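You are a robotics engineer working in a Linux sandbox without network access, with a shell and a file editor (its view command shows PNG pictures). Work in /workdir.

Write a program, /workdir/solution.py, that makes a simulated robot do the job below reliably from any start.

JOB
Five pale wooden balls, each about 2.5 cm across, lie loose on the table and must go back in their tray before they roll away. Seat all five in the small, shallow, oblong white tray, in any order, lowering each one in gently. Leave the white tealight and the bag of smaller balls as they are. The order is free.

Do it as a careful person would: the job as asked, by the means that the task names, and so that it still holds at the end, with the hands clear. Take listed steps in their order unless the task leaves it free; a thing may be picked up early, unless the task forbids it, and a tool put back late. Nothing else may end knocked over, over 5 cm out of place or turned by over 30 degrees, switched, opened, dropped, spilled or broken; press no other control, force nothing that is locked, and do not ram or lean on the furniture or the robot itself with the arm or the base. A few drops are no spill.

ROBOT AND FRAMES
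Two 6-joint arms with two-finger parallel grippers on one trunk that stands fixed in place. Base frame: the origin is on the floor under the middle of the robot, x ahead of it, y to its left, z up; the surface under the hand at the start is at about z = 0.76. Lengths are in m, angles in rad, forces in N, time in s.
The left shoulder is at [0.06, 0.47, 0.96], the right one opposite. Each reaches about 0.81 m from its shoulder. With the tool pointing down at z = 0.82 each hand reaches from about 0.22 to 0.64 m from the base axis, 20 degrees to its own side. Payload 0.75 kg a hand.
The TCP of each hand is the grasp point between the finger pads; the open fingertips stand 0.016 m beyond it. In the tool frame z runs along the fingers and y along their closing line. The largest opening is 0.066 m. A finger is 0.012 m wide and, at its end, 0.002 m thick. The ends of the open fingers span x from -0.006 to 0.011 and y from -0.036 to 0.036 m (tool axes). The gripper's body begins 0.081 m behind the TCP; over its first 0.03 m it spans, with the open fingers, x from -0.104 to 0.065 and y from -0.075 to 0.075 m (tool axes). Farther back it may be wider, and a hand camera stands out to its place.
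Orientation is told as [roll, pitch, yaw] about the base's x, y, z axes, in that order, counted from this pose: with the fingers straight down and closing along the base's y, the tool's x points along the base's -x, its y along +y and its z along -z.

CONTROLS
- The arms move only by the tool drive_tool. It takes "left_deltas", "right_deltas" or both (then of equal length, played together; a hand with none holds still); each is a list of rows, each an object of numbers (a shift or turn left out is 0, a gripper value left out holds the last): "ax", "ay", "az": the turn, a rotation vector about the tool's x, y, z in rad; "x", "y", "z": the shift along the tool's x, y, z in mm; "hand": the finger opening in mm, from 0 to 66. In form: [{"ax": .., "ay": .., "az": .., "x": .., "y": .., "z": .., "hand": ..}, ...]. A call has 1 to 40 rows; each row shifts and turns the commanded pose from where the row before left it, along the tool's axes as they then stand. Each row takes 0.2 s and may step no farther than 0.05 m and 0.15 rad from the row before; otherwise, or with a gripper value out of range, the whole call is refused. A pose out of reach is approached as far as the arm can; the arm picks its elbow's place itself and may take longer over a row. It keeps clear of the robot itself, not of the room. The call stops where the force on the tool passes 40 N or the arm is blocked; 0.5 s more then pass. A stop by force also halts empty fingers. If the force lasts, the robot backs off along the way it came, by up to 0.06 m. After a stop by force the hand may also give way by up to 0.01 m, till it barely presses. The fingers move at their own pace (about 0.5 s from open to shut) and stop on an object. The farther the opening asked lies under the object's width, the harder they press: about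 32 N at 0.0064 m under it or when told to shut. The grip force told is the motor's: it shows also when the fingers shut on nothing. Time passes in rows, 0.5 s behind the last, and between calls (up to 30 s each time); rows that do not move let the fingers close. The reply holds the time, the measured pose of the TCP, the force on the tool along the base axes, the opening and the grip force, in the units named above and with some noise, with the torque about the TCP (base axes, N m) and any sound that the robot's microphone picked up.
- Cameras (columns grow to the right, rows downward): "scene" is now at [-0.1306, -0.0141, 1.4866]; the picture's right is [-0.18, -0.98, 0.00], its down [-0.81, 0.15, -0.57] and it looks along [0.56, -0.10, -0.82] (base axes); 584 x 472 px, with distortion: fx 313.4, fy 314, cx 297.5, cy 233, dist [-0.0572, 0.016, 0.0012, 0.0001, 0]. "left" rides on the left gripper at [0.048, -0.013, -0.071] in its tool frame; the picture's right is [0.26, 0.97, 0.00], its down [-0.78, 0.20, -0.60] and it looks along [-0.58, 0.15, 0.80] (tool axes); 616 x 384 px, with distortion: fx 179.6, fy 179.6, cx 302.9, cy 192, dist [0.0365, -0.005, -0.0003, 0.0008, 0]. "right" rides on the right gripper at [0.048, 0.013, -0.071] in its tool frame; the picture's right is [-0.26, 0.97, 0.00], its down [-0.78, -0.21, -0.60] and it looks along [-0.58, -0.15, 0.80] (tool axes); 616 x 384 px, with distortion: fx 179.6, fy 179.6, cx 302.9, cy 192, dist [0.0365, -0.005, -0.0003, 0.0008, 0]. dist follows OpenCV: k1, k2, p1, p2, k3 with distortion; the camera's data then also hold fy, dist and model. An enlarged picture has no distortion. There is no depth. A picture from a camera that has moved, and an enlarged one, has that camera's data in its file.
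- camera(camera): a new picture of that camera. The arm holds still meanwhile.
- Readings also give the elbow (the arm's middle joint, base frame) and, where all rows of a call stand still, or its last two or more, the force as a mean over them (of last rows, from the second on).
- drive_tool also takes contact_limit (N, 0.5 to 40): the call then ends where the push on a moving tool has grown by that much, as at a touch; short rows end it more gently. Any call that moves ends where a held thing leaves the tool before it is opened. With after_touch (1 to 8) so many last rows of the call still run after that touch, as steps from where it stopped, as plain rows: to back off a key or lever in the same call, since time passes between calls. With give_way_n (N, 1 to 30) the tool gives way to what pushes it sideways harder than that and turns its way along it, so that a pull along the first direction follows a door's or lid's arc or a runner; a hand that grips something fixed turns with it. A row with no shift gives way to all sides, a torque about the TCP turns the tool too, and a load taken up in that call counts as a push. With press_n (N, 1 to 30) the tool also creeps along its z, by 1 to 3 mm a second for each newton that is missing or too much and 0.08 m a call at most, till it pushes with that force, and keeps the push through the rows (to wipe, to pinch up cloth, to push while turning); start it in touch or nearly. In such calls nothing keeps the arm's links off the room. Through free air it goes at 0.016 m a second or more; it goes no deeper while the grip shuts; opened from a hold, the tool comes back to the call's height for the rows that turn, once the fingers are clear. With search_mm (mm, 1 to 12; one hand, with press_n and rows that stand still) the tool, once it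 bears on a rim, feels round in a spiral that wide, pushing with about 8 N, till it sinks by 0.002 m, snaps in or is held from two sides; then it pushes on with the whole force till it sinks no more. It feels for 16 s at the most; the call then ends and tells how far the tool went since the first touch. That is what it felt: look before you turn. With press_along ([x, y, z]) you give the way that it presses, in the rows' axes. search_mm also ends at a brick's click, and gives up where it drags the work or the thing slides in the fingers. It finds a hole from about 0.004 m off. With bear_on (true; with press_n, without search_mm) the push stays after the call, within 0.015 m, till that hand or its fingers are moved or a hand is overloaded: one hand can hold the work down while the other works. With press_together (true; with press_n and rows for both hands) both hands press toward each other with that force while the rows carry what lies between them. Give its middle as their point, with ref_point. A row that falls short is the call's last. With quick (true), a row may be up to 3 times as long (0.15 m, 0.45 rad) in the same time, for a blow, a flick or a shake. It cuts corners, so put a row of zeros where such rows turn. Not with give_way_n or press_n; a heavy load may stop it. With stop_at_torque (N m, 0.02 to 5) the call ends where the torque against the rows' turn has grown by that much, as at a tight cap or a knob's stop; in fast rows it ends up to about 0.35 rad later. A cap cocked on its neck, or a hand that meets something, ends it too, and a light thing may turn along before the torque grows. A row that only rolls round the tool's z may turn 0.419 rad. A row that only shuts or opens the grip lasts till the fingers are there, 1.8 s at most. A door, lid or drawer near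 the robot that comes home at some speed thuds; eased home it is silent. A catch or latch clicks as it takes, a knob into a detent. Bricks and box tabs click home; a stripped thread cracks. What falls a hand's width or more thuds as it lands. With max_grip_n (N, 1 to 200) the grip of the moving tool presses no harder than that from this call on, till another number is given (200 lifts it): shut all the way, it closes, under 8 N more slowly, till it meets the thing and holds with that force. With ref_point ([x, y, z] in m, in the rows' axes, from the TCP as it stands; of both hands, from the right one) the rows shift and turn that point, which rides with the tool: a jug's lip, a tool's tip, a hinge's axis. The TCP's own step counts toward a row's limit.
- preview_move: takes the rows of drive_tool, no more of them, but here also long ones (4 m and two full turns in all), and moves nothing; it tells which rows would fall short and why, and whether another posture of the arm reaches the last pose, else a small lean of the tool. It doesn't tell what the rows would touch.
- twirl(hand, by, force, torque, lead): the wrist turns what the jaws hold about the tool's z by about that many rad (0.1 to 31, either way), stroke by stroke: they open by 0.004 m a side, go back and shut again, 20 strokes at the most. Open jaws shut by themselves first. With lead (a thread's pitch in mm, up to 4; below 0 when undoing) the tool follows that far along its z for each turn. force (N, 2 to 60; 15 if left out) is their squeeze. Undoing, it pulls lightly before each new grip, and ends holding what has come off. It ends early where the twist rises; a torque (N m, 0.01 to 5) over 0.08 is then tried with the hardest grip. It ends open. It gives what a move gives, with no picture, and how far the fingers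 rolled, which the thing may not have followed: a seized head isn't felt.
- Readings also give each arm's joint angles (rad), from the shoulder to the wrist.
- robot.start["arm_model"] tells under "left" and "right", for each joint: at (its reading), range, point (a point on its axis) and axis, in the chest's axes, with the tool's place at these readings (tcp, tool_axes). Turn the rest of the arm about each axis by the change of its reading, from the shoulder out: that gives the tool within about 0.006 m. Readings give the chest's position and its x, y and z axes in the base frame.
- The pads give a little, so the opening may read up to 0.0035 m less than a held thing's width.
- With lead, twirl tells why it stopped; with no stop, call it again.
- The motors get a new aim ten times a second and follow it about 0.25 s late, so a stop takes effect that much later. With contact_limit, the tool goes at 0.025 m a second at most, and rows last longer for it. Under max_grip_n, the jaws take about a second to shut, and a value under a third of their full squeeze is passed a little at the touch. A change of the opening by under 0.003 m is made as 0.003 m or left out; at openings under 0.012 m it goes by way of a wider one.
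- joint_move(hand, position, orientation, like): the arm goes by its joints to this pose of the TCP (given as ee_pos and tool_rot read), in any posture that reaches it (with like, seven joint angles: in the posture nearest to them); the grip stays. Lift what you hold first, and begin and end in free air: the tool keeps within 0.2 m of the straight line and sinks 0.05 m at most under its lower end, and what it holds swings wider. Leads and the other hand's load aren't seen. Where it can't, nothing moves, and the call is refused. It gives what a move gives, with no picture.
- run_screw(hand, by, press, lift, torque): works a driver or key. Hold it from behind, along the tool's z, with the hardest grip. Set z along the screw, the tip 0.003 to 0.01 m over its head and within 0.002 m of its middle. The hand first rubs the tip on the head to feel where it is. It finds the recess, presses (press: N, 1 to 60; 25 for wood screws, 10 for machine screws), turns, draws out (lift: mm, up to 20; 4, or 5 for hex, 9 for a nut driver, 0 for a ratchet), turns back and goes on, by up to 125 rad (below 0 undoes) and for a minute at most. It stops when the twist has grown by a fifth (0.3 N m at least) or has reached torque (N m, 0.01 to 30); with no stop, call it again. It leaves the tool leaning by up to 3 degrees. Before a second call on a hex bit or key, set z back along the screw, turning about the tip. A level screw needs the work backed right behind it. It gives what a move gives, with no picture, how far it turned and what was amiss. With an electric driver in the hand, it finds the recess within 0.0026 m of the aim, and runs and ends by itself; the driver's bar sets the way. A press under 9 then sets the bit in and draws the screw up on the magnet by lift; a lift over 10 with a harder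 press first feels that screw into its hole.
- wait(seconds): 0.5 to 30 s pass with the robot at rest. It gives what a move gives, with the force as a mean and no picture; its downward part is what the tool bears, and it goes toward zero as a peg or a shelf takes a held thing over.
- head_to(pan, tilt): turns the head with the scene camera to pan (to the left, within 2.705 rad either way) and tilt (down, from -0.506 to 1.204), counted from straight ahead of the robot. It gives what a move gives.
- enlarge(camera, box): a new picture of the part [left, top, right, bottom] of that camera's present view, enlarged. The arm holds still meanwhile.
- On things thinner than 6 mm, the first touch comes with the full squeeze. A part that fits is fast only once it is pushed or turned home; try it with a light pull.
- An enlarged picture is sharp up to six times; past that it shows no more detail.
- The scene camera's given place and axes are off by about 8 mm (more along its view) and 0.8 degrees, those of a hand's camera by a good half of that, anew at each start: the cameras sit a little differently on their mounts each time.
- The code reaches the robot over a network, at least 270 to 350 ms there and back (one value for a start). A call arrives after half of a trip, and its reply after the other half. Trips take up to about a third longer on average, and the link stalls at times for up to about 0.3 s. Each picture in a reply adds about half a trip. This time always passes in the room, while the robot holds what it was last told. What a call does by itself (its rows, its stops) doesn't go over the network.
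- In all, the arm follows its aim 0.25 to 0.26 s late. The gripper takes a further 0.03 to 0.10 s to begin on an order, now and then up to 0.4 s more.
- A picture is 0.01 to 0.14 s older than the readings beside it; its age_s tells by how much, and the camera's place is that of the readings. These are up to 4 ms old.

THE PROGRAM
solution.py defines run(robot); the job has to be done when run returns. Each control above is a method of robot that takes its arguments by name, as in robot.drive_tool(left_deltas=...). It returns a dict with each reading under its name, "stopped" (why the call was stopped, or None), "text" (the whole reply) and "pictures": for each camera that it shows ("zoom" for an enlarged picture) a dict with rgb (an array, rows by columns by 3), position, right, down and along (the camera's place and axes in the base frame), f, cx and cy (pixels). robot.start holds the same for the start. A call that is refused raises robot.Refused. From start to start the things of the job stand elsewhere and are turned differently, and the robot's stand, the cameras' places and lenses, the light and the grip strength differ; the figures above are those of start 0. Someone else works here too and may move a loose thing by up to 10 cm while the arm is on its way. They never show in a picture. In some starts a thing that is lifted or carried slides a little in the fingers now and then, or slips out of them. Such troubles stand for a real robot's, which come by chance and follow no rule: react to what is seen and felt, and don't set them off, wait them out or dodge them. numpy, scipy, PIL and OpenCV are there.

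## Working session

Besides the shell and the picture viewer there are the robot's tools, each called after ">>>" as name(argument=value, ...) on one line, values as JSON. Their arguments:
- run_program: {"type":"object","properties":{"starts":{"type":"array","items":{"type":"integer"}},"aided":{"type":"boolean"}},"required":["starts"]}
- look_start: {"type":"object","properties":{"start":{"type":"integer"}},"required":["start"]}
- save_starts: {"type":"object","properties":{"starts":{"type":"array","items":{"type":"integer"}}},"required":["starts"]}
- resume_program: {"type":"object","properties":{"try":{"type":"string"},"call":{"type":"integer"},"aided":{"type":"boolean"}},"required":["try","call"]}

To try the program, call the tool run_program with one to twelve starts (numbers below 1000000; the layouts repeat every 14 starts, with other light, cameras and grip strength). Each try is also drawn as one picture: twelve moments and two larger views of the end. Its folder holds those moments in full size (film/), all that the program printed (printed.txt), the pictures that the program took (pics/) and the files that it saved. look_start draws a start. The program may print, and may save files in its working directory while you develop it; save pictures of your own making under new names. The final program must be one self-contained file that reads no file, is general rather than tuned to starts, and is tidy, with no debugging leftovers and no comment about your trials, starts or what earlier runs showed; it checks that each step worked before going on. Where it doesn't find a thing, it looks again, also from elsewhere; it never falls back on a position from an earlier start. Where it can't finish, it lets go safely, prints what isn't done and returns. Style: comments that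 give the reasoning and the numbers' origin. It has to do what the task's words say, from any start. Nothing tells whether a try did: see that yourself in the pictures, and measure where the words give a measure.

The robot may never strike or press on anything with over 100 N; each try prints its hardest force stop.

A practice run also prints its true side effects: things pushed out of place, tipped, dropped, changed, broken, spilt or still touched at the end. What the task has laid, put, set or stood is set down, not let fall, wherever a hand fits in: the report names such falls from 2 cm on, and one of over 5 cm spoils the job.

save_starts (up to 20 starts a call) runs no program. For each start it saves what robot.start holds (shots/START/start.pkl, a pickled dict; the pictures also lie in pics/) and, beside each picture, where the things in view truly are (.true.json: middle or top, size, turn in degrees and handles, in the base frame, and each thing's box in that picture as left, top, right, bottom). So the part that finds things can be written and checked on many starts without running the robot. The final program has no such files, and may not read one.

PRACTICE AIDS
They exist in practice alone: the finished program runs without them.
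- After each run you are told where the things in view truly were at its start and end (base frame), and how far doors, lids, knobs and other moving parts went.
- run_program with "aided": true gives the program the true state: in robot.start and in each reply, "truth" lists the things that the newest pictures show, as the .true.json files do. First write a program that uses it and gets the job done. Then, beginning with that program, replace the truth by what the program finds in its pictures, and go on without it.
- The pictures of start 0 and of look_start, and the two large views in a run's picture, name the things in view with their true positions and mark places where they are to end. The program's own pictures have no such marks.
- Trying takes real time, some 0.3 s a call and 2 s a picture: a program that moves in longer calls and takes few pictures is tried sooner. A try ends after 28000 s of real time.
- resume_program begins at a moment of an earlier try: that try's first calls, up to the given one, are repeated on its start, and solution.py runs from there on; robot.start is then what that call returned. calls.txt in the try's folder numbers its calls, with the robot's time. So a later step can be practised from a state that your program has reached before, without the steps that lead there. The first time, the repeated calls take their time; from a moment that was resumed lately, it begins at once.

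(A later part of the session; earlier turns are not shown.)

```bash
cd /workdir; rm -rf runs/009_start5/pics; head -135 runs/009_start5/log.txt | cut -c1-230
```

```text
    1 3.1 park left 12 [0.2997, 0.4871, 0.998] F15 0.066 0.1  | off [-0.3, -2.8, -1.9] 1.1
    2 6.0 park right 10 [0.2987, -0.4879, 0.9982] F12 0.066 0.0  | off [-1.3, 2.2, -1.7] 0.7
survey [v7] tray ([451.7, 2.4], 97.5) loose [[383.3, 175.4], [482.5, 150.7], [352.9, -50.6], [379.8, -314.7], [432.0, -242.5]] seated [] tea [ 0.354 -0.14   0.775]
choose [v7] ('left', [383.3, 175.4, 772.5], None)
    10 16.2 calibrate left 6 [0.2907, 0.3354, 0.8798] F8 0.066 0.2  | off [0.7, 5.4, -0.2] 0.8
    11 17.2 open_to left 1 [0.2904, 0.3344, 0.8787] F7 0.066 0.1 
    13 19.0 calibrate left 2 [0.2897, 0.3016, 0.8793] F14 0.066 0.0  | off [-0.3, 1.6, -0.7] 0.7
    14 20.2 open_to left 1 [0.2898, 0.2999, 0.8793] F10 0.044 0.2 
calibrate [v9] ('left', True, [47.8, -12.4, -67.4])
    16 21.8 open_to left 1 [0.29, 0.2997, 0.8795] F9 0.044 0.1 
    17 24.4 approach left 9 [0.3643, 0.1544, 0.8651] F15 0.044 0.1  | off [0.3, 2.0, 0.3] 0.2
sight_ball [v10] [386.5, 178.7, 770.6] vs expected [3.2, 3.3, -1.9] tool [16.4, 32.8, 93.1] err [7.5, 5.7, -1.4] arcs [(1.0, 1.0)]
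    19 26.9 approach left 6 [0.3882, 0.1764, 0.8477] F7 0.044 0.0  | off [0.8, -1.5, -0.2] 0.4
sight_ball [v11] [382.9, 178.3, 769.5] vs expected [-3.6, -0.4, -1.1] tool [19.1, -1.8, 76.0] err [3.9, 5.3, -2.5] arcs [(1.0, 1.0)]
    21 29.4 approach left 6 [0.3835, 0.1785, 0.8112] F6 0.044 0.0  | off [-0.3, 1.0, -0.6] 0.7
sight_ball [v12] [381.5, 175.3, 768.5] vs expected [-1.4, -3.0, -1.0] tool [6.2, -3.7, 42.3] err [2.5, 2.3, -3.5] arcs [(1.0, 1.0)]
learn_twist [v12] [-4.3  2.7  3.3]
    23 31.4 pick left 3 [0.3815, 0.1706, 0.8233] F10 0.044 0.0  | off [0.2, 0.1, 0.7] 0.4
    24 33.0 pick left 4 [0.3817, 0.1698, 0.8047] F7 0.044 0.0  | off [0.3, -0.7, 1.1] 0.2
sight_ball [v13] [382.6, 174.1, 769.8] vs expected [1.5, 0.5, 0.4] tool [7.2, 1.6, 33.2] err [3.6, 1.1, -2.2] arcs [(1.0, 1.0)]
    26 34.9 pick left 3 [0.3842, 0.1718, 0.7893] F7 0.044 0.0  | off [1.4, 0.7, -0.6] 0.3
sight_ball [v14] [382.6, 174.1, 768.9] vs expected [-0.0, -0.0, -0.8] tool [5.2, -1.4, 18.9] err [3.6, 1.1, -3.1] arcs [(1.0, 1.0)]
    28 37.4 pick left 6 [0.3812, 0.1703, 0.7764] F8 0.044 0.0  | off [-1.6, -0.8, -0.7] 0.2
sight_ball [v15] [382.8, 173.8, 768.4] vs expected [0.2, -0.3, -0.5] tool [1.5, 1.7, 6.9] err [3.8, 0.8, -3.6] arcs [(1.0, 1.0)]
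    30 39.7 pick left 1 [0.3799, 0.1699, 0.7759] F6 0.0235 18.8 
    31 41.7 carry left 6 [0.3795, 0.1701, 0.8149] F10 0.0233 18.9  | off [-0.4, 0.2, -0.6] 0.7
    32 45.3 carry left 14 [0.4466, 0.0367, 0.8155] F30 0.0233 18.7  | off [1.7, 2.2, 0.0] 0.8
sight_tray [v16] [ True  True] vs expected [-1.1, 3.2, -0.0] -1.9 err [1.1, 2.0, -4.1] -2.4 ev [(10, 1.0), (9, 0.51), (14, 1.0), (22, 0.92)] balls []
    34 47.3 carry left 3 [0.4469, 0.0532, 0.8145] F32 0.0233 19.0  | off [2.0, -0.4, -1.0] 0.3
sight_tray [v17] [ True  True] vs expected [-1.2, -0.3, -0.3] -0.1 err [-0.1, 1.7, -4.4] -2.5 ev [(13, 0.98), (0, 0), (10, 1.0), (21, 0.93)] balls []
check_held [v18] [0.8, 0.0, 6.6]
    37 49.7 lower left 3 [0.4434, 0.0535, 0.809] F29 0.0233 18.8  | off [-0.3, -0.4, 2.4] 0.2
    38 51.7 lower left 6 [0.4427, 0.054, 0.7947] F6 0.0233 18.2  | off [-1.0, 0.1, -1.9] 0.3
    39 53.3 lower left 4 [0.4452, 0.0545, 0.7887] F25 0.0233 18.5  | off [1.5, 0.5, 1.1] 0.2
    40 55.1 lower left 5 [0.443, 0.0528, 0.7794] F9 0.0233 17.9  | off [-0.6, -1.2, 1.8] 0.2
    41 56.3 lower left 2 [0.4439, 0.0523, 0.7793] F13 0.0235 18.5  | off [0.3, -1.6, 4.7] 0.6
    42 57.4 lower left 1 [0.4439, 0.0522, 0.7792] F13 0.0233 18.9 
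    43 58.6 open_to left 1 [0.4441, 0.0526, 0.7792] F13 0.0321 0.0 
    44 60.0 lower left 3 [0.4424, 0.0534, 0.7854] F9 0.0323 0.0  | off [-1.7, 1.0, -3.9] 0.6
    45 61.8 lower left 5 [0.4439, 0.0516, 0.8195] F9 0.0323 0.2  | off [-0.1, -0.7, 0.3] 0.4
lower [v18] at [443.9, 55.4, 771.9] lean 5 roll 2
    46 63.4 rise left 4 [0.4433, 0.052, 0.8712] F9 0.0323 0.1  | off [-0.6, 0.4, 0.1] 0.1
    47 67.4 park left 16 [0.2993, 0.491, 0.9953] F12 0.0323 0.1  | off [-0.4, 1.1, -4.2] 1.7
survey [v23] tray ([447.6, 2.3], 97.7) loose [[482.5, 150.7], [352.8, -50.6], [379.8, -314.6], [432.0, -242.5]] seated [[52.9, -2.5]] tea [ 0.354 -0.14   0.775]
choose [v23] ('right', [352.8, -50.6, 772.5], None)
    53 76.0 calibrate right 6 [0.2902, -0.3357, 0.8779] F5 0.066 0.1  | off [0.2, -5.7, -2.1] 0.8
    54 77.0 open_to right 1 [0.2902, -0.3343, 0.8769] F6 0.066 0.1 
    56 78.8 calibrate right 2 [0.2913, -0.3004, 0.8813] F10 0.066 0.0  | off [1.3, -0.4, 1.3] 0.0
    57 80.0 open_to right 1 [0.2912, -0.2988, 0.8813] F9 0.044 0.1 
calibrate [v25] ('right', True, [49.5, 19.7, -73.6])
    59 81.6 open_to right 1 [0.2914, -0.2986, 0.8814] F7 0.044 0.1 
    60 84.9 approach right 12 [0.328, -0.0341, 0.8612] F17 0.044 0.1  | off [0.8, -3.2, -3.6] 0.7
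sight_ball [v26] [342.4, -50.5, 769.7] vs expected [-8.8, -1.5, -2.8] tool [20.5, -20.3, 89.5] err [-8.6, 0.5, -2.3] arcs [(1.0, 1.0)]
    62 87.2 approach right 5 [0.3432, -0.0483, 0.8467] F7 0.044 0.1  | off [0.1, 1.2, -0.3] 0.2
sight_ball [v27] [345.4, -49.5, 771.9] vs expected [3.1, 1.0, 2.2] tool [12.4, -2.4, 73.7] err [-5.6, 1.5, -0.1] arcs [(1.0, 1.0)]
    64 89.4 approach right 5 [0.3465, -0.0485, 0.8147] F6 0.044 0.0  | off [0.4, -0.1, 0.4] 0.4
sight_ball [v28] [348.7, -51.8, 771.5] vs expected [3.3, -2.4, -0.4] tool [8.7, -3.6, 42.3] err [-2.3, -0.8, -0.5] arcs [(1.0, 1.0)]
learn_twist [v28] [-2.9 -5.9  4.2]
    66 91.3 pick right 3 [0.3556, -0.0506, 0.8282] F8 0.044 0.1  | off [0.6, 0.7, 1.3] 0.6
    67 93.1 pick right 4 [0.3548, -0.0527, 0.8055] F4 0.044 0.0  | off [0.0, -1.4, -2.3] 0.1
sight_ball [v29] [351.1, -51.4, 772.0] vs expected [0.1, 0.7, -0.7] tool [4.9, 1.2, 31.3] err [0.1, -0.4, 0.0] arcs [(1.0, 1.0)]
    69 95.2 pick right 4 [0.3547, -0.0487, 0.7964] F12 0.044 0.1  | off [-0.3, 1.9, 3.3] 0.3
sight_ball [v30] [351.8, -51.8, 773.4] vs expected [0.7, -0.4, 1.4] tool [6.3, -2.1, 20.4] err [0.8, -0.8, 1.4] arcs [(1.0, 1.0)]
    71 97.7 pick right 6 [0.3534, -0.0534, 0.7806] F7 0.044 0.0  | off [-2.1, -2.6, -2.0] 0.7
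sight_ball [v31] [351.0, -52.6, 772.2] vs expected [-0.9, -0.8, -1.1] tool [0.2, 0.0, 6.5] err [-0.0, -1.6, 0.2] arcs [(0.78, 0.9)]
    73 99.9 pick right 1 [0.3573, -0.0552, 0.7801] F13 0.0233 18.3 
    74 101.9 carry right 6 [0.3564, -0.0531, 0.8216] F8 0.0233 18.7  | off [-0.9, 2.1, 2.1] 0.2
    75 105.1 carry right 12 [0.4475, -0.0347, 0.818] F26 0.0211 19.7  | off [-3.3, 0.7, -1.8] 0.1
sight_tray [v32] [ True  True] vs expected [-2.0, 0.5, 1.0] 0.2 err [-1.3, -1.2, 0.7] -0.1 ev [(0, 0), (12, 0.85), (12, 1.0), (14, 0.85)] balls []
    77 107.3 carry right 3 [0.4527, -0.0504, 0.8183] F21 0.0211 19.5  | off [0.5, -0.1, -1.5] 0.3
sight_tray [v33] [ True  True] vs expected [0.4, -0.0, 0.4] -0.5 err [-0.8, -1.2, 1.1] -0.6 ev [(0, 0), (12, 0.52), (9, 1.0), (10, 0.79)] balls []
check_held [v34] [0.1, -0.0, 0.9]
    80 109.7 lower right 3 [0.4531, -0.0506, 0.8093] F9 0.0211 19.7  | off [0.7, -0.6, -0.4] 0.5
    81 111.3 lower right 4 [0.4536, -0.0503, 0.8] F5 0.0211 19.3  | off [1.0, -0.1, 0.4] 0.3
    82 113.2 lower right 5 [0.4522, -0.0505, 0.7908] F7 0.0211 19.4  | off [-0.5, -0.4, 0.1] 0.4
    83 115.0 lower right 5 [0.4544, -0.0479, 0.7836] F12 0.0211 19.2  | off [1.7, 2.2, 2.9] 0.5
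    84 116.0 lower right 1 [0.4546, -0.0477, 0.7835] F18 0.0211 19.7 
    85 117.2 open_to right 1 [0.4539, -0.0471, 0.7837] F22 0.0321 0.1 
    86 118.5 lower right 3 [0.4546, -0.0491, 0.7953] F8 0.0321 0.0  | off [0.2, -1.5, 1.8] 0.4
    87 120.2 lower right 4 [0.4549, -0.0478, 0.8233] F7 0.0321 0.1  | off [0.5, -0.2, -0.2] 0.3
lower [v34] at [450.8, -50.8, 775.7] lean 5 roll -4
    88 121.8 rise right 4 [0.4545, -0.0475, 0.872] F7 0.0321 0.1  | off [-0.4, 0.3, -0.0] 0.3
    89 126.0 park right 17 [0.2976, -0.4867, 0.9963] F11 0.0321 0.0  | off [-2.7, 3.4, -3.9] 1.4
survey [v39] tray ([444.8, 1.8], 96.9) loose [[482.5, 150.7], [379.8, -314.6], [432.0, -242.5]] seated [[-50.9, -6.9], [53.1, -4.0]] tea [ 0.354 -0.141  0.775]
choose [v39] ('right', [379.8, -314.6, 772.5], None)
    95 133.7 open_to right 1 [0.2956, -0.4886, 0.9961] F5 0.044 0.1 
    96 136.5 approach right 10 [0.3704, -0.2923, 0.8652] F10 0.044 0.0  | off [2.6, -2.3, 0.5] 0.7
sight_ball [v40] [382.8, -311.5, 774.0] vs expected [4.8, 5.1, 1.5] tool [11.7, -23.2, 91.0] err [2.8, 1.5, 2.0] arcs [(1.0, 1.0)]
    98 139.0 approach right 6 [0.3867, -0.3111, 0.8506] F11 0.044 0.2  | off [0.9, 0.8, -0.7] 0.4
sight_ball [v41] [384.6, -310.1, 771.8] vs expected [1.8, 1.4, -2.1] tool [13.7, 0.4, 77.6] err [4.6, 2.9, -0.2] arcs [(1.0, 1.0)]
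    100 141.4 approach right 6 [0.3863, -0.3116, 0.8141] F7 0.044 0.1  | off [-1.4, -1.2, -0.2] 0.4
sight_ball [v42] [382.9, -312.8, 772.5] vs expected [-1.7, -2.7, 0.7] tool [9.1, -1.5, 40.4] err [2.9, 0.2, 0.5] arcs [(1.0, 1.0)]
learn_twist [v42] [-5.  -3.4  9.3]
    102 143.3 pick right 3 [0.3858, -0.3162, 0.8254] F14 0.044 0.1  | off [0.4, 0.8, 0.4] 0.3
    103 145.1 pick right 4 [0.3853, -0.3181, 0.8053] F6 0.044 0.0  | off [-0.1, -0.8, -0.6] 0.5
sight_ball [v43] [379.2, -313.5, 771.3] vs expected [-0.1, 0.5, -0.0] tool [6.6, 1.3, 32.0] err [-0.8, -0.5, -0.7] arcs [(1.0, 1.0)]
    105 146.7 pick right 2 [0.3836, -0.3184, 0.7904] F6 0.044 0.0  | off [-1.5, -2.2, -1.6] 0.7
sight_ball [v44] [379.1, -315.2, 771.1] vs expected [-0.0, -1.6, -0.3] tool [2.6, -0.0, 17.8] err [-0.9, -2.2, -0.9] arcs [(1.0, 1.0)]
    107 148.8 pick right 4 [0.386, -0.3165, 0.7806] F7 0.044 0.0  | off [0.6, 1.7, 0.7] 0.3
sight_ball [v45] [379.3, -314.3, 771.8] vs expected [0.2, 0.8, 0.8] tool [3.2, -0.6, 6.8] err [-0.7, -1.3, -0.2] arcs [(1.0, 1.0)]
    109 151.1 pick right 1 [0.3858, -0.3163, 0.7798] F7 0.0235 18.5 
    110 153.2 carry right 6 [0.3877, -0.3158, 0.8225] F11 0.0235 19.5  | off [1.8, 0.7, 2.9] 0.5
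    111 159.2 carry right 26 [0.4271, -0.0226, 0.8156] F19 0.0223 19.6  | off [-0.4, -1.9, -5.6] 1.2
sight_tray [v46] [ True  True] vs expected [-7.2, 0.1, -1.5] 4.9 err [-8.2, -0.6, -2.2] 4.8 ev [(9, 0.97), (15, 0.95), (28, 0.99), (7, 0.47)] balls [[-49.9, -7.0]]
    113 161.6 carry right 5 [0.4344, 0.0182, 0.8217] F23 0.0223 19.2  | off [0.5, -0.4, 0.0] 0.3
sight_tray [v47] [ True  True] vs expected [1.3, 0.3, 1.2] 0.5 err [-6.9, -0.3, -1.0] 5.3 ev [(10, 0.99), (9, 0.85), (29, 0.96), (12, 0.43)] balls [[-50.4, -7.0]]
check_held [v48] [3.1, -0.0, 3.8]
    116 164.1 lower right 3 [0.436, 0.0205, 0.8122] F21 0.0223 19.2  | off [0.7, 1.1, 0.3] 0.2
    117 165.9 lower right 5 [0.4348, 0.019, 0.801] F6 0.0223 19.2  | off [-0.4, -0.4, -0.8] 0.2
    118 167.5 lower right 4 [0.4342, 0.0183, 0.7905] F11 0.0223 19.1  | off [-0.7, -1.3, -2.3] 0.7
    119 168.8 lower right 3 [0.4351, 0.0209, 0.785] F9 0.0223 19.9  | off [-0.3, 1.6, 2.1] 0.6
    120 169.8 lower right 1 [0.4352, 0.0209, 0.7848] F5 0.0223 19.4 
    121 171.1 open_to right 1 [0.4351, 0.022, 0.7851] F18 0.0321 0.1 
    122 172.5 lower right 3 [0.4353, 0.021, 0.798] F8 0.0321 0.0  | off [0.3, -0.0, 3.3] 0.2
    123 174.1 lower right 4 [0.4358, 0.0203, 0.8242] F8 0.0321 0.0  | off [0.7, -0.5, -0.5] 0.4
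lower [v48] at [424.1, 22.9, 775.3] lean 15 roll 4
    124 175.7 rise right 4 [0.4357, 0.0201, 0.8747] F8 0.0321 0.0  | off [-0.2, -0.2, 1.4] 0.2
    125 180.1 park right 18 [0.2983, -0.4878, 0.9962] F9 0.0321 0.0  | off [-2.5, 2.3, -4.1] 1.4
survey [v53] tray ([447.5, -1.0], 96.6) loose [[482.5, 150.7], [432.0, -242.6]] seated [[-48.7, -5.7], [55.3, -2.3], [26.7, 10.9]] tea [ 0.354 -0.141  0.775]
choose [v53] ('right', [432.0, -242.6, 772.5], None)
    131 188.0 open_to right 1 [0.2966, -0.4898, 0.9969] F3 0.0442 0.0 
    132 191.4 approach right 12 [0.4268, -0.2214, 0.8632] F12 0.0442 0.1  | off [4.7, -1.8, -3.1] 0.7
sight_ball [v54] [428.8, -241.7, 771.1] vs expected [-2.7, 0.6, -1.4] tool [22.0, -23.1, 88.4] err [-2.2, -0.7, -0.9] arcs [(1.0, 1.0)]
    134 193.7 approach right 5 [0.4353, -0.2449, 0.8501] F6 0.0442 0.0  | off [0.2, -0.6, 0.0] 0.5
sight_ball [v55] [429.3, -240.7, 771.2] vs expected [0.4, 1.0, 0.0] tool [13.1, 1.8, 76.2] err [-1.7, 0.3, -0.8] arcs [(1.0, 1.0)]
    136 196.0 approach right 5 [0.4355, -0.2436, 0.8158] F6 0.0442 0.0  | off [-0.4, -0.3, 0.5] 0.3
sight_ball [v56] [429.3, -241.5, 771.4] vs expected [0.0, -0.8, 0.2] tool [8.5, -0.7, 41.8] err [-1.7, -0.5, -0.6] arcs [(1.0, 1.0)]
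learn_twist [v56] [-5.2 -3.4 10.6]
    138 197.9 pick right 3 [0.4353, -0.2444, 0.8065] F6 0.0442 0.1  | off [-0.8, -0.0, -0.1] 0.4
sight_ball [v57] [428.4, -241.7, 770.9] vs expected [-0.1, -0.3, -0.3] tool [6.6, -0.8, 32.9] err [-2.6, -0.7, -1.1] arcs [(1.0, 1.0)]
    140 199.8 pick right 3 [0.4365, -0.245, 0.7916] F7 0.0442 0.0  | off [0.7, -0.2, -0.6] 0.4
sight_ball [v58] [428.5, -241.7, 771.1] vs expected [0.2, -0.0, 0.2] tool [4.8, 0.4, 18.0] err [-2.5, -0.7, -0.9] arcs [(0.97, 1.0)]
    142 202.0 pick right 5 [0.4362, -0.2458, 0.7804] F6 0.0442 0.0  | off [0.3, -0.9, 0.1] 0.2
sight_ball [v59] [428.6, -241.8, 771.0] vs expected [0.1, -0.2, -0.2] tool [2.3, 0.7, 7.3] err [-2.4, -0.8, -1.0] arcs [(0.94, 0.97)]
    144 204.1 pick right 1 [0.4354, -0.2455, 0.7794] F7 0.0235 19.0 
```

```bash
cd /workdir && grep sight_tray runs/009_start5/log.txt | head -40 | cut -c1-220
```

```text
sight_tray [v16] [ True  True] vs expected [-1.1, 3.2, -0.0] -1.9 err [1.1, 2.0, -4.1] -2.4 ev [(10, 1.0), (9, 0.51), (14, 1.0), (22, 0.92)] balls []
sight_tray [v17] [ True  True] vs expected [-1.2, -0.3, -0.3] -0.1 err [-0.1, 1.7, -4.4] -2.5 ev [(13, 0.98), (0, 0), (10, 1.0), (21, 0.93)] balls []
sight_tray [v32] [ True  True] vs expected [-2.0, 0.5, 1.0] 0.2 err [-1.3, -1.2, 0.7] -0.1 ev [(0, 0), (12, 0.85), (12, 1.0), (14, 0.85)] balls []
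sight_tray [v33] [ True  True] vs expected [0.4, -0.0, 0.4] -0.5 err [-0.8, -1.2, 1.1] -0.6 ev [(0, 0), (12, 0.52), (9, 1.0), (10, 0.79)] balls []
sight_tray [v46] [ True  True] vs expected [-7.2, 0.1, -1.5] 4.9 err [-8.2, -0.6, -2.2] 4.8 ev [(9, 0.97), (15, 0.95), (28, 0.99), (7, 0.47)] balls [[-49.9, -7.0]]
sight_tray [v47] [ True  True] vs expected [1.3, 0.3, 1.2] 0.5 err [-6.9, -0.3, -1.0] 5.3 ev [(10, 0.99), (9, 0.85), (29, 0.96), (12, 0.43)] balls [[-50.4, -7.0]]
sight_tray [v60] [False  True] vs expected [-8.7, -10.5, -0.4] 7.0 err [-10.1, -12.1, -2.0] 6.7 ev [(0, 0), (15, 0.44), (22, 0.75), (17, 0.29)] balls [[-35.7, -4.8]]
sight_tray [v66] [False  True] vs expected [-8.2, -10.3, -0.4] 6.6 err [-9.6, -11.9, -1.9] 6.3 ev [(0, 0), (15, 0.39), (22, 0.92), (16, 0.22)] balls [[-35.5, -4.4]]
sight_tray [v72] [False  True] vs expected [-8.3, -10.4, -0.8] 7.5 err [-9.7, -12.0, -2.3] 7.2 ev [(0, 0), (15, 0.4), (22, 0.8), (17, 0.33)] balls [[-35.4, -4.1]]
sight_tray [v93] [ True  True] vs expected [-10.0, -8.4, 0.5] 6.5 err [-11.4, -10.0, -0.3] 6.1 ev [(0, 0), (15, 0.51), (23, 0.89), (20, 0.09)] balls [[-36.4, -5.8]]
sight_tray [v94] [ True  True] vs expected [0.2, 7.3, 0.4] 0.7 err [-11.2, -2.6, 0.1] 6.8 ev [(0, 0), (14, 0.99), (30, 0.9), (15, 0.69)] balls [[-47.5, -6.1]]
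sight_tray [v107] [False  True] vs expected [3.2, 6.8, 0.3] 2.6 err [3.7, 8.9, -3.4] 2.4 ev [(15, 0.16), (4, 0.0), (5, 0.6), (22, 0.39)] balls [[-20.0, -4.4], [46.2, -4.8], [44.5, 18.4]]
sight_tray [v113] [False  True] vs expected [3.1, 7.3, 0.1] 2.7 err [3.7, 9.4, -3.6] 2.5 ev [(15, 0.17), (3, -0.0), (6, 0.6), (21, 0.37)] balls [[-20.4, -4.2], [45.8, -4.9]]
sight_tray [v119] [ True False] vs expected [3.4, -0.1, 0.2] 1.7 err [4.0, 1.9, -3.4] 1.5 ev [(5, 0.98), (1, 0.61), (3, 1.0), (21, 0.43)] balls [[54.0, -4.3], [50.6, 18.5], [-11.8, -4.4]]
sight_tray [v137] [False False] vs expected [1.9, 3.4, -0.6] -2.3 err [2.5, 5.5, -3.8] -2.5 ev [(15, 0.24), (1, 0.55), (4, 1.0), (22, 0.22)] balls [[-18.8, -9.5], [48.4, -4.2]]
sight_tray [v143] [ True False] vs expected [3.8, -1.7, 0.2] 0.8 err [4.4, 0.4, -2.9] 0.5 ev [(5, 0.98), (1, 0.13), (4, 1.0), (21, 0.18)] balls [[-12.5, -4.6]]
sight_tray [v149] [ True False] vs expected [6.0, -2.2, 0.3] 2.5 err [6.6, -0.2, -2.9] 2.4 ev [(5, 0.92), (2, 0.48), (3, 1.0), (21, 0.22)] balls [[-13.0, -3.4]]
sight_tray [v167] [False False] vs expected [-10.8, 16.6, -0.0] 8.0 err [-10.2, 18.7, -3.4] 7.8 ev [(15, 0.08), (3, 0.59), (21, 0.05), (23, 0.16)] balls [[-34.9, -15.7], [31.9, -21.6]]
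sight_tray [v173] [ True False] vs expected [2.7, 0.8, 0.1] -1.5 err [3.2, 2.9, -3.3] -1.7 ev [(6, 0.99), (1, 0.19), (4, 0.99), (21, 0.16)] balls [[-14.1, -9.4], [52.6, -4.0]]
sight_tray [v179] [ True False] vs expected [2.2, 1.1, -0.1] -1.9 err [2.8, 3.2, -3.5] -2.0 ev [(5, 0.98), (0, 0), (4, 0.99), (21, 0.16)] balls [[-15.0, -10.1], [51.9, -4.0], [47.5, 19.2]]
sight_tray [v197] [False False] vs expected [5.3, 0.5, 0.7] 2.4 err [5.9, 2.5, -2.4] 2.2 ev [(4, 0.97), (3, 0.02), (4, 0.98), (20, 0.36)] balls [[-12.4, -4.6], [53.8, -3.6], [50.2, 19.4]]
sight_tray [v203] [False False] vs expected [6.6, -0.4, 0.4] 3.6 err [7.1, 1.6, -2.7] 3.5 ev [(3, 0.99), (3, 0.2), (3, 1.0), (21, 0.25)] balls [[-10.8, -2.9], [55.0, -3.9], [52.4, 19.3]]
sight_tray [v209] [False False] vs expected [6.2, -0.6, 0.2] 2.9 err [6.7, 1.5, -2.9] 2.7 ev [(3, 0.99), (3, 0.29), (4, 0.98), (20, 0.29)] balls [[-12.1, -4.2], [54.4, -3.8]]
sight_tray [v227] [ True False] vs expected [2.1, 0.9, -0.3] -1.8 err [2.7, 3.0, -3.4] -2.0 ev [(6, 0.99), (1, 0.12), (4, 0.99), (21, 0.14)] balls [[-14.0, -8.9], [52.6, -4.0], [47.2, 18.9]]
sight_tray [v233] [False  True] vs expected [-2.9, 27.4, -0.2] -5.7 err [-2.3, 29.4, -3.3] -5.8 ev [(15, 0.07), (2, 0.77), (15, 0.48), (22, 0.16)] balls [[-39.8, -13.3], [26.2, -4.2]]
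sight_tray [v239] [False False] vs expected [-2.1, 27.9, 0.1] -5.5 err [-1.6, 30.0, -3.0] -5.7 ev [(15, 0.05), (3, 0.77), (12, 0.43), (21, 0.12)] balls [[-40.0, -13.2], [25.6, -3.8]]
sight_tray [v257] [False False] vs expected [1.3, 25.4, 0.5] 2.2 err [1.9, 27.4, -3.2] 2.0 ev [(15, -0.02), (6, 0.26), (10, 0.44), (22, 0.33)] balls [[27.7, -3.7], [-38.5, -4.0]]
sight_tray [v263] [False False] vs expected [4.2, -1.4, 0.3] 0.8 err [4.8, 0.7, -3.4] 0.6 ev [(4, 0.99), (1, -0.03), (4, 1.0), (22, 0.3)] balls [[-11.5, -5.4], [54.6, -3.5]]
sight_tray [v269] [ True False] vs expected [3.7, -1.1, 0.8] 0.6 err [4.3, 0.9, -2.9] 0.4 ev [(5, 0.99), (1, 0.7), (4, 1.0), (22, 0.37)] balls [[-11.2, -5.6], [54.6, -5.2]]
sight_tray [v290] [False  True] vs expected [0.2, 5.7, 0.0] -3.7 err [0.8, 7.8, -2.8] -3.9 ev [(15, 0.2), (1, 0.61), (7, 0.8), (21, 0.17)] balls [[-18.0, -12.0], [47.8, -4.2], [41.7, 18.4]]
sight_tray [v296] [False  True] vs expected [-2.0, 26.2, 0.1] -5.7 err [-1.5, 28.3, -2.8] -5.9 ev [(15, 0.07), (2, 0.55), (13, 0.47), (22, 0.15)] balls [[-39.1, -13.2], [26.7, -3.5]]
sight_tray [v302] [ True False] vs expected [5.4, -0.1, -0.4] 2.4 err [6.0, 2.0, -3.3] 2.2 ev [(5, 0.88), (2, -0.01), (3, 1.0), (21, 0.19)] balls [[-13.0, -4.4], [53.7, -4.2]]
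sight_tray [v320] [ True False] vs expected [1.8, 1.5, -0.4] -1.9 err [2.4, 3.6, -3.6] -2.1 ev [(5, 0.99), (1, 0.54), (4, 1.0), (22, 0.23)] balls [[53.0, -3.9], [-13.2, -10.4]]
sight_tray [v326] [ True False] vs expected [1.1, 1.8, -0.3] -1.6 err [1.7, 3.8, -3.5] -1.8 ev [(5, 0.99), (1, 0.65), (4, 1.0), (22, 0.15)] balls [[-12.9, -10.3], [53.1, -4.2]]
sight_tray [v332] [ True False] vs expected [2.0, 2.5, -0.3] -0.3 err [2.5, 4.6, -3.5] -0.5 ev [(5, 0.99), (1, 0.67), (4, 1.0), (21, 0.15)] balls [[-13.7, -9.1], [52.5, -4.3]]
sight_tray [v350] [False False] vs expected [-10.5, 17.5, -0.6] 8.2 err [-9.9, 19.6, -3.5] 8.1 ev [(15, 0.05), (4, 0.66), (21, 0.05), (23, 0.11)] balls [[-35.5, -16.1], [31.7, -21.6]]
sight_tray [v356] [ True False] vs expected [7.5, 1.3, 0.3] -3.4 err [8.1, 3.4, -2.5] -3.6 ev [(7, 0.78), (1, 0.73), (5, 0.02), (21, 0.23)] balls [[-12.8, -4.3], [53.1, 3.7]]
sight_tray [v362] [ True False] vs expected [7.7, -0.7, -0.6] 5.6 err [8.3, 1.3, -3.4] 5.4 ev [(5, 0.99), (4, -0.02), (4, 0.85), (20, 0.24)] balls [[-12.7, -3.4], [54.5, -5.9]]
sight_tray [v380] [ True False] vs expected [14.5, 0.6, -1.0] -0.1 err [15.1, 2.6, -4.2] -0.3 ev [(7, 0.79), (3, 0.05), (6, 0.19), (20, 0.14)] balls [[-13.3, 2.4], [54.0, 5.9], [50.4, 29.6]]
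sight_tray [v386] [ True False] vs expected [6.9, -0.5, 0.2] 3.8 err [7.5, 1.5, -3.0] 3.6 ev [(5, 0.97), (3, 0.04), (4, 0.98), (21, 0.32)] balls [[-12.7, -3.3], [54.2, -3.9]]
```

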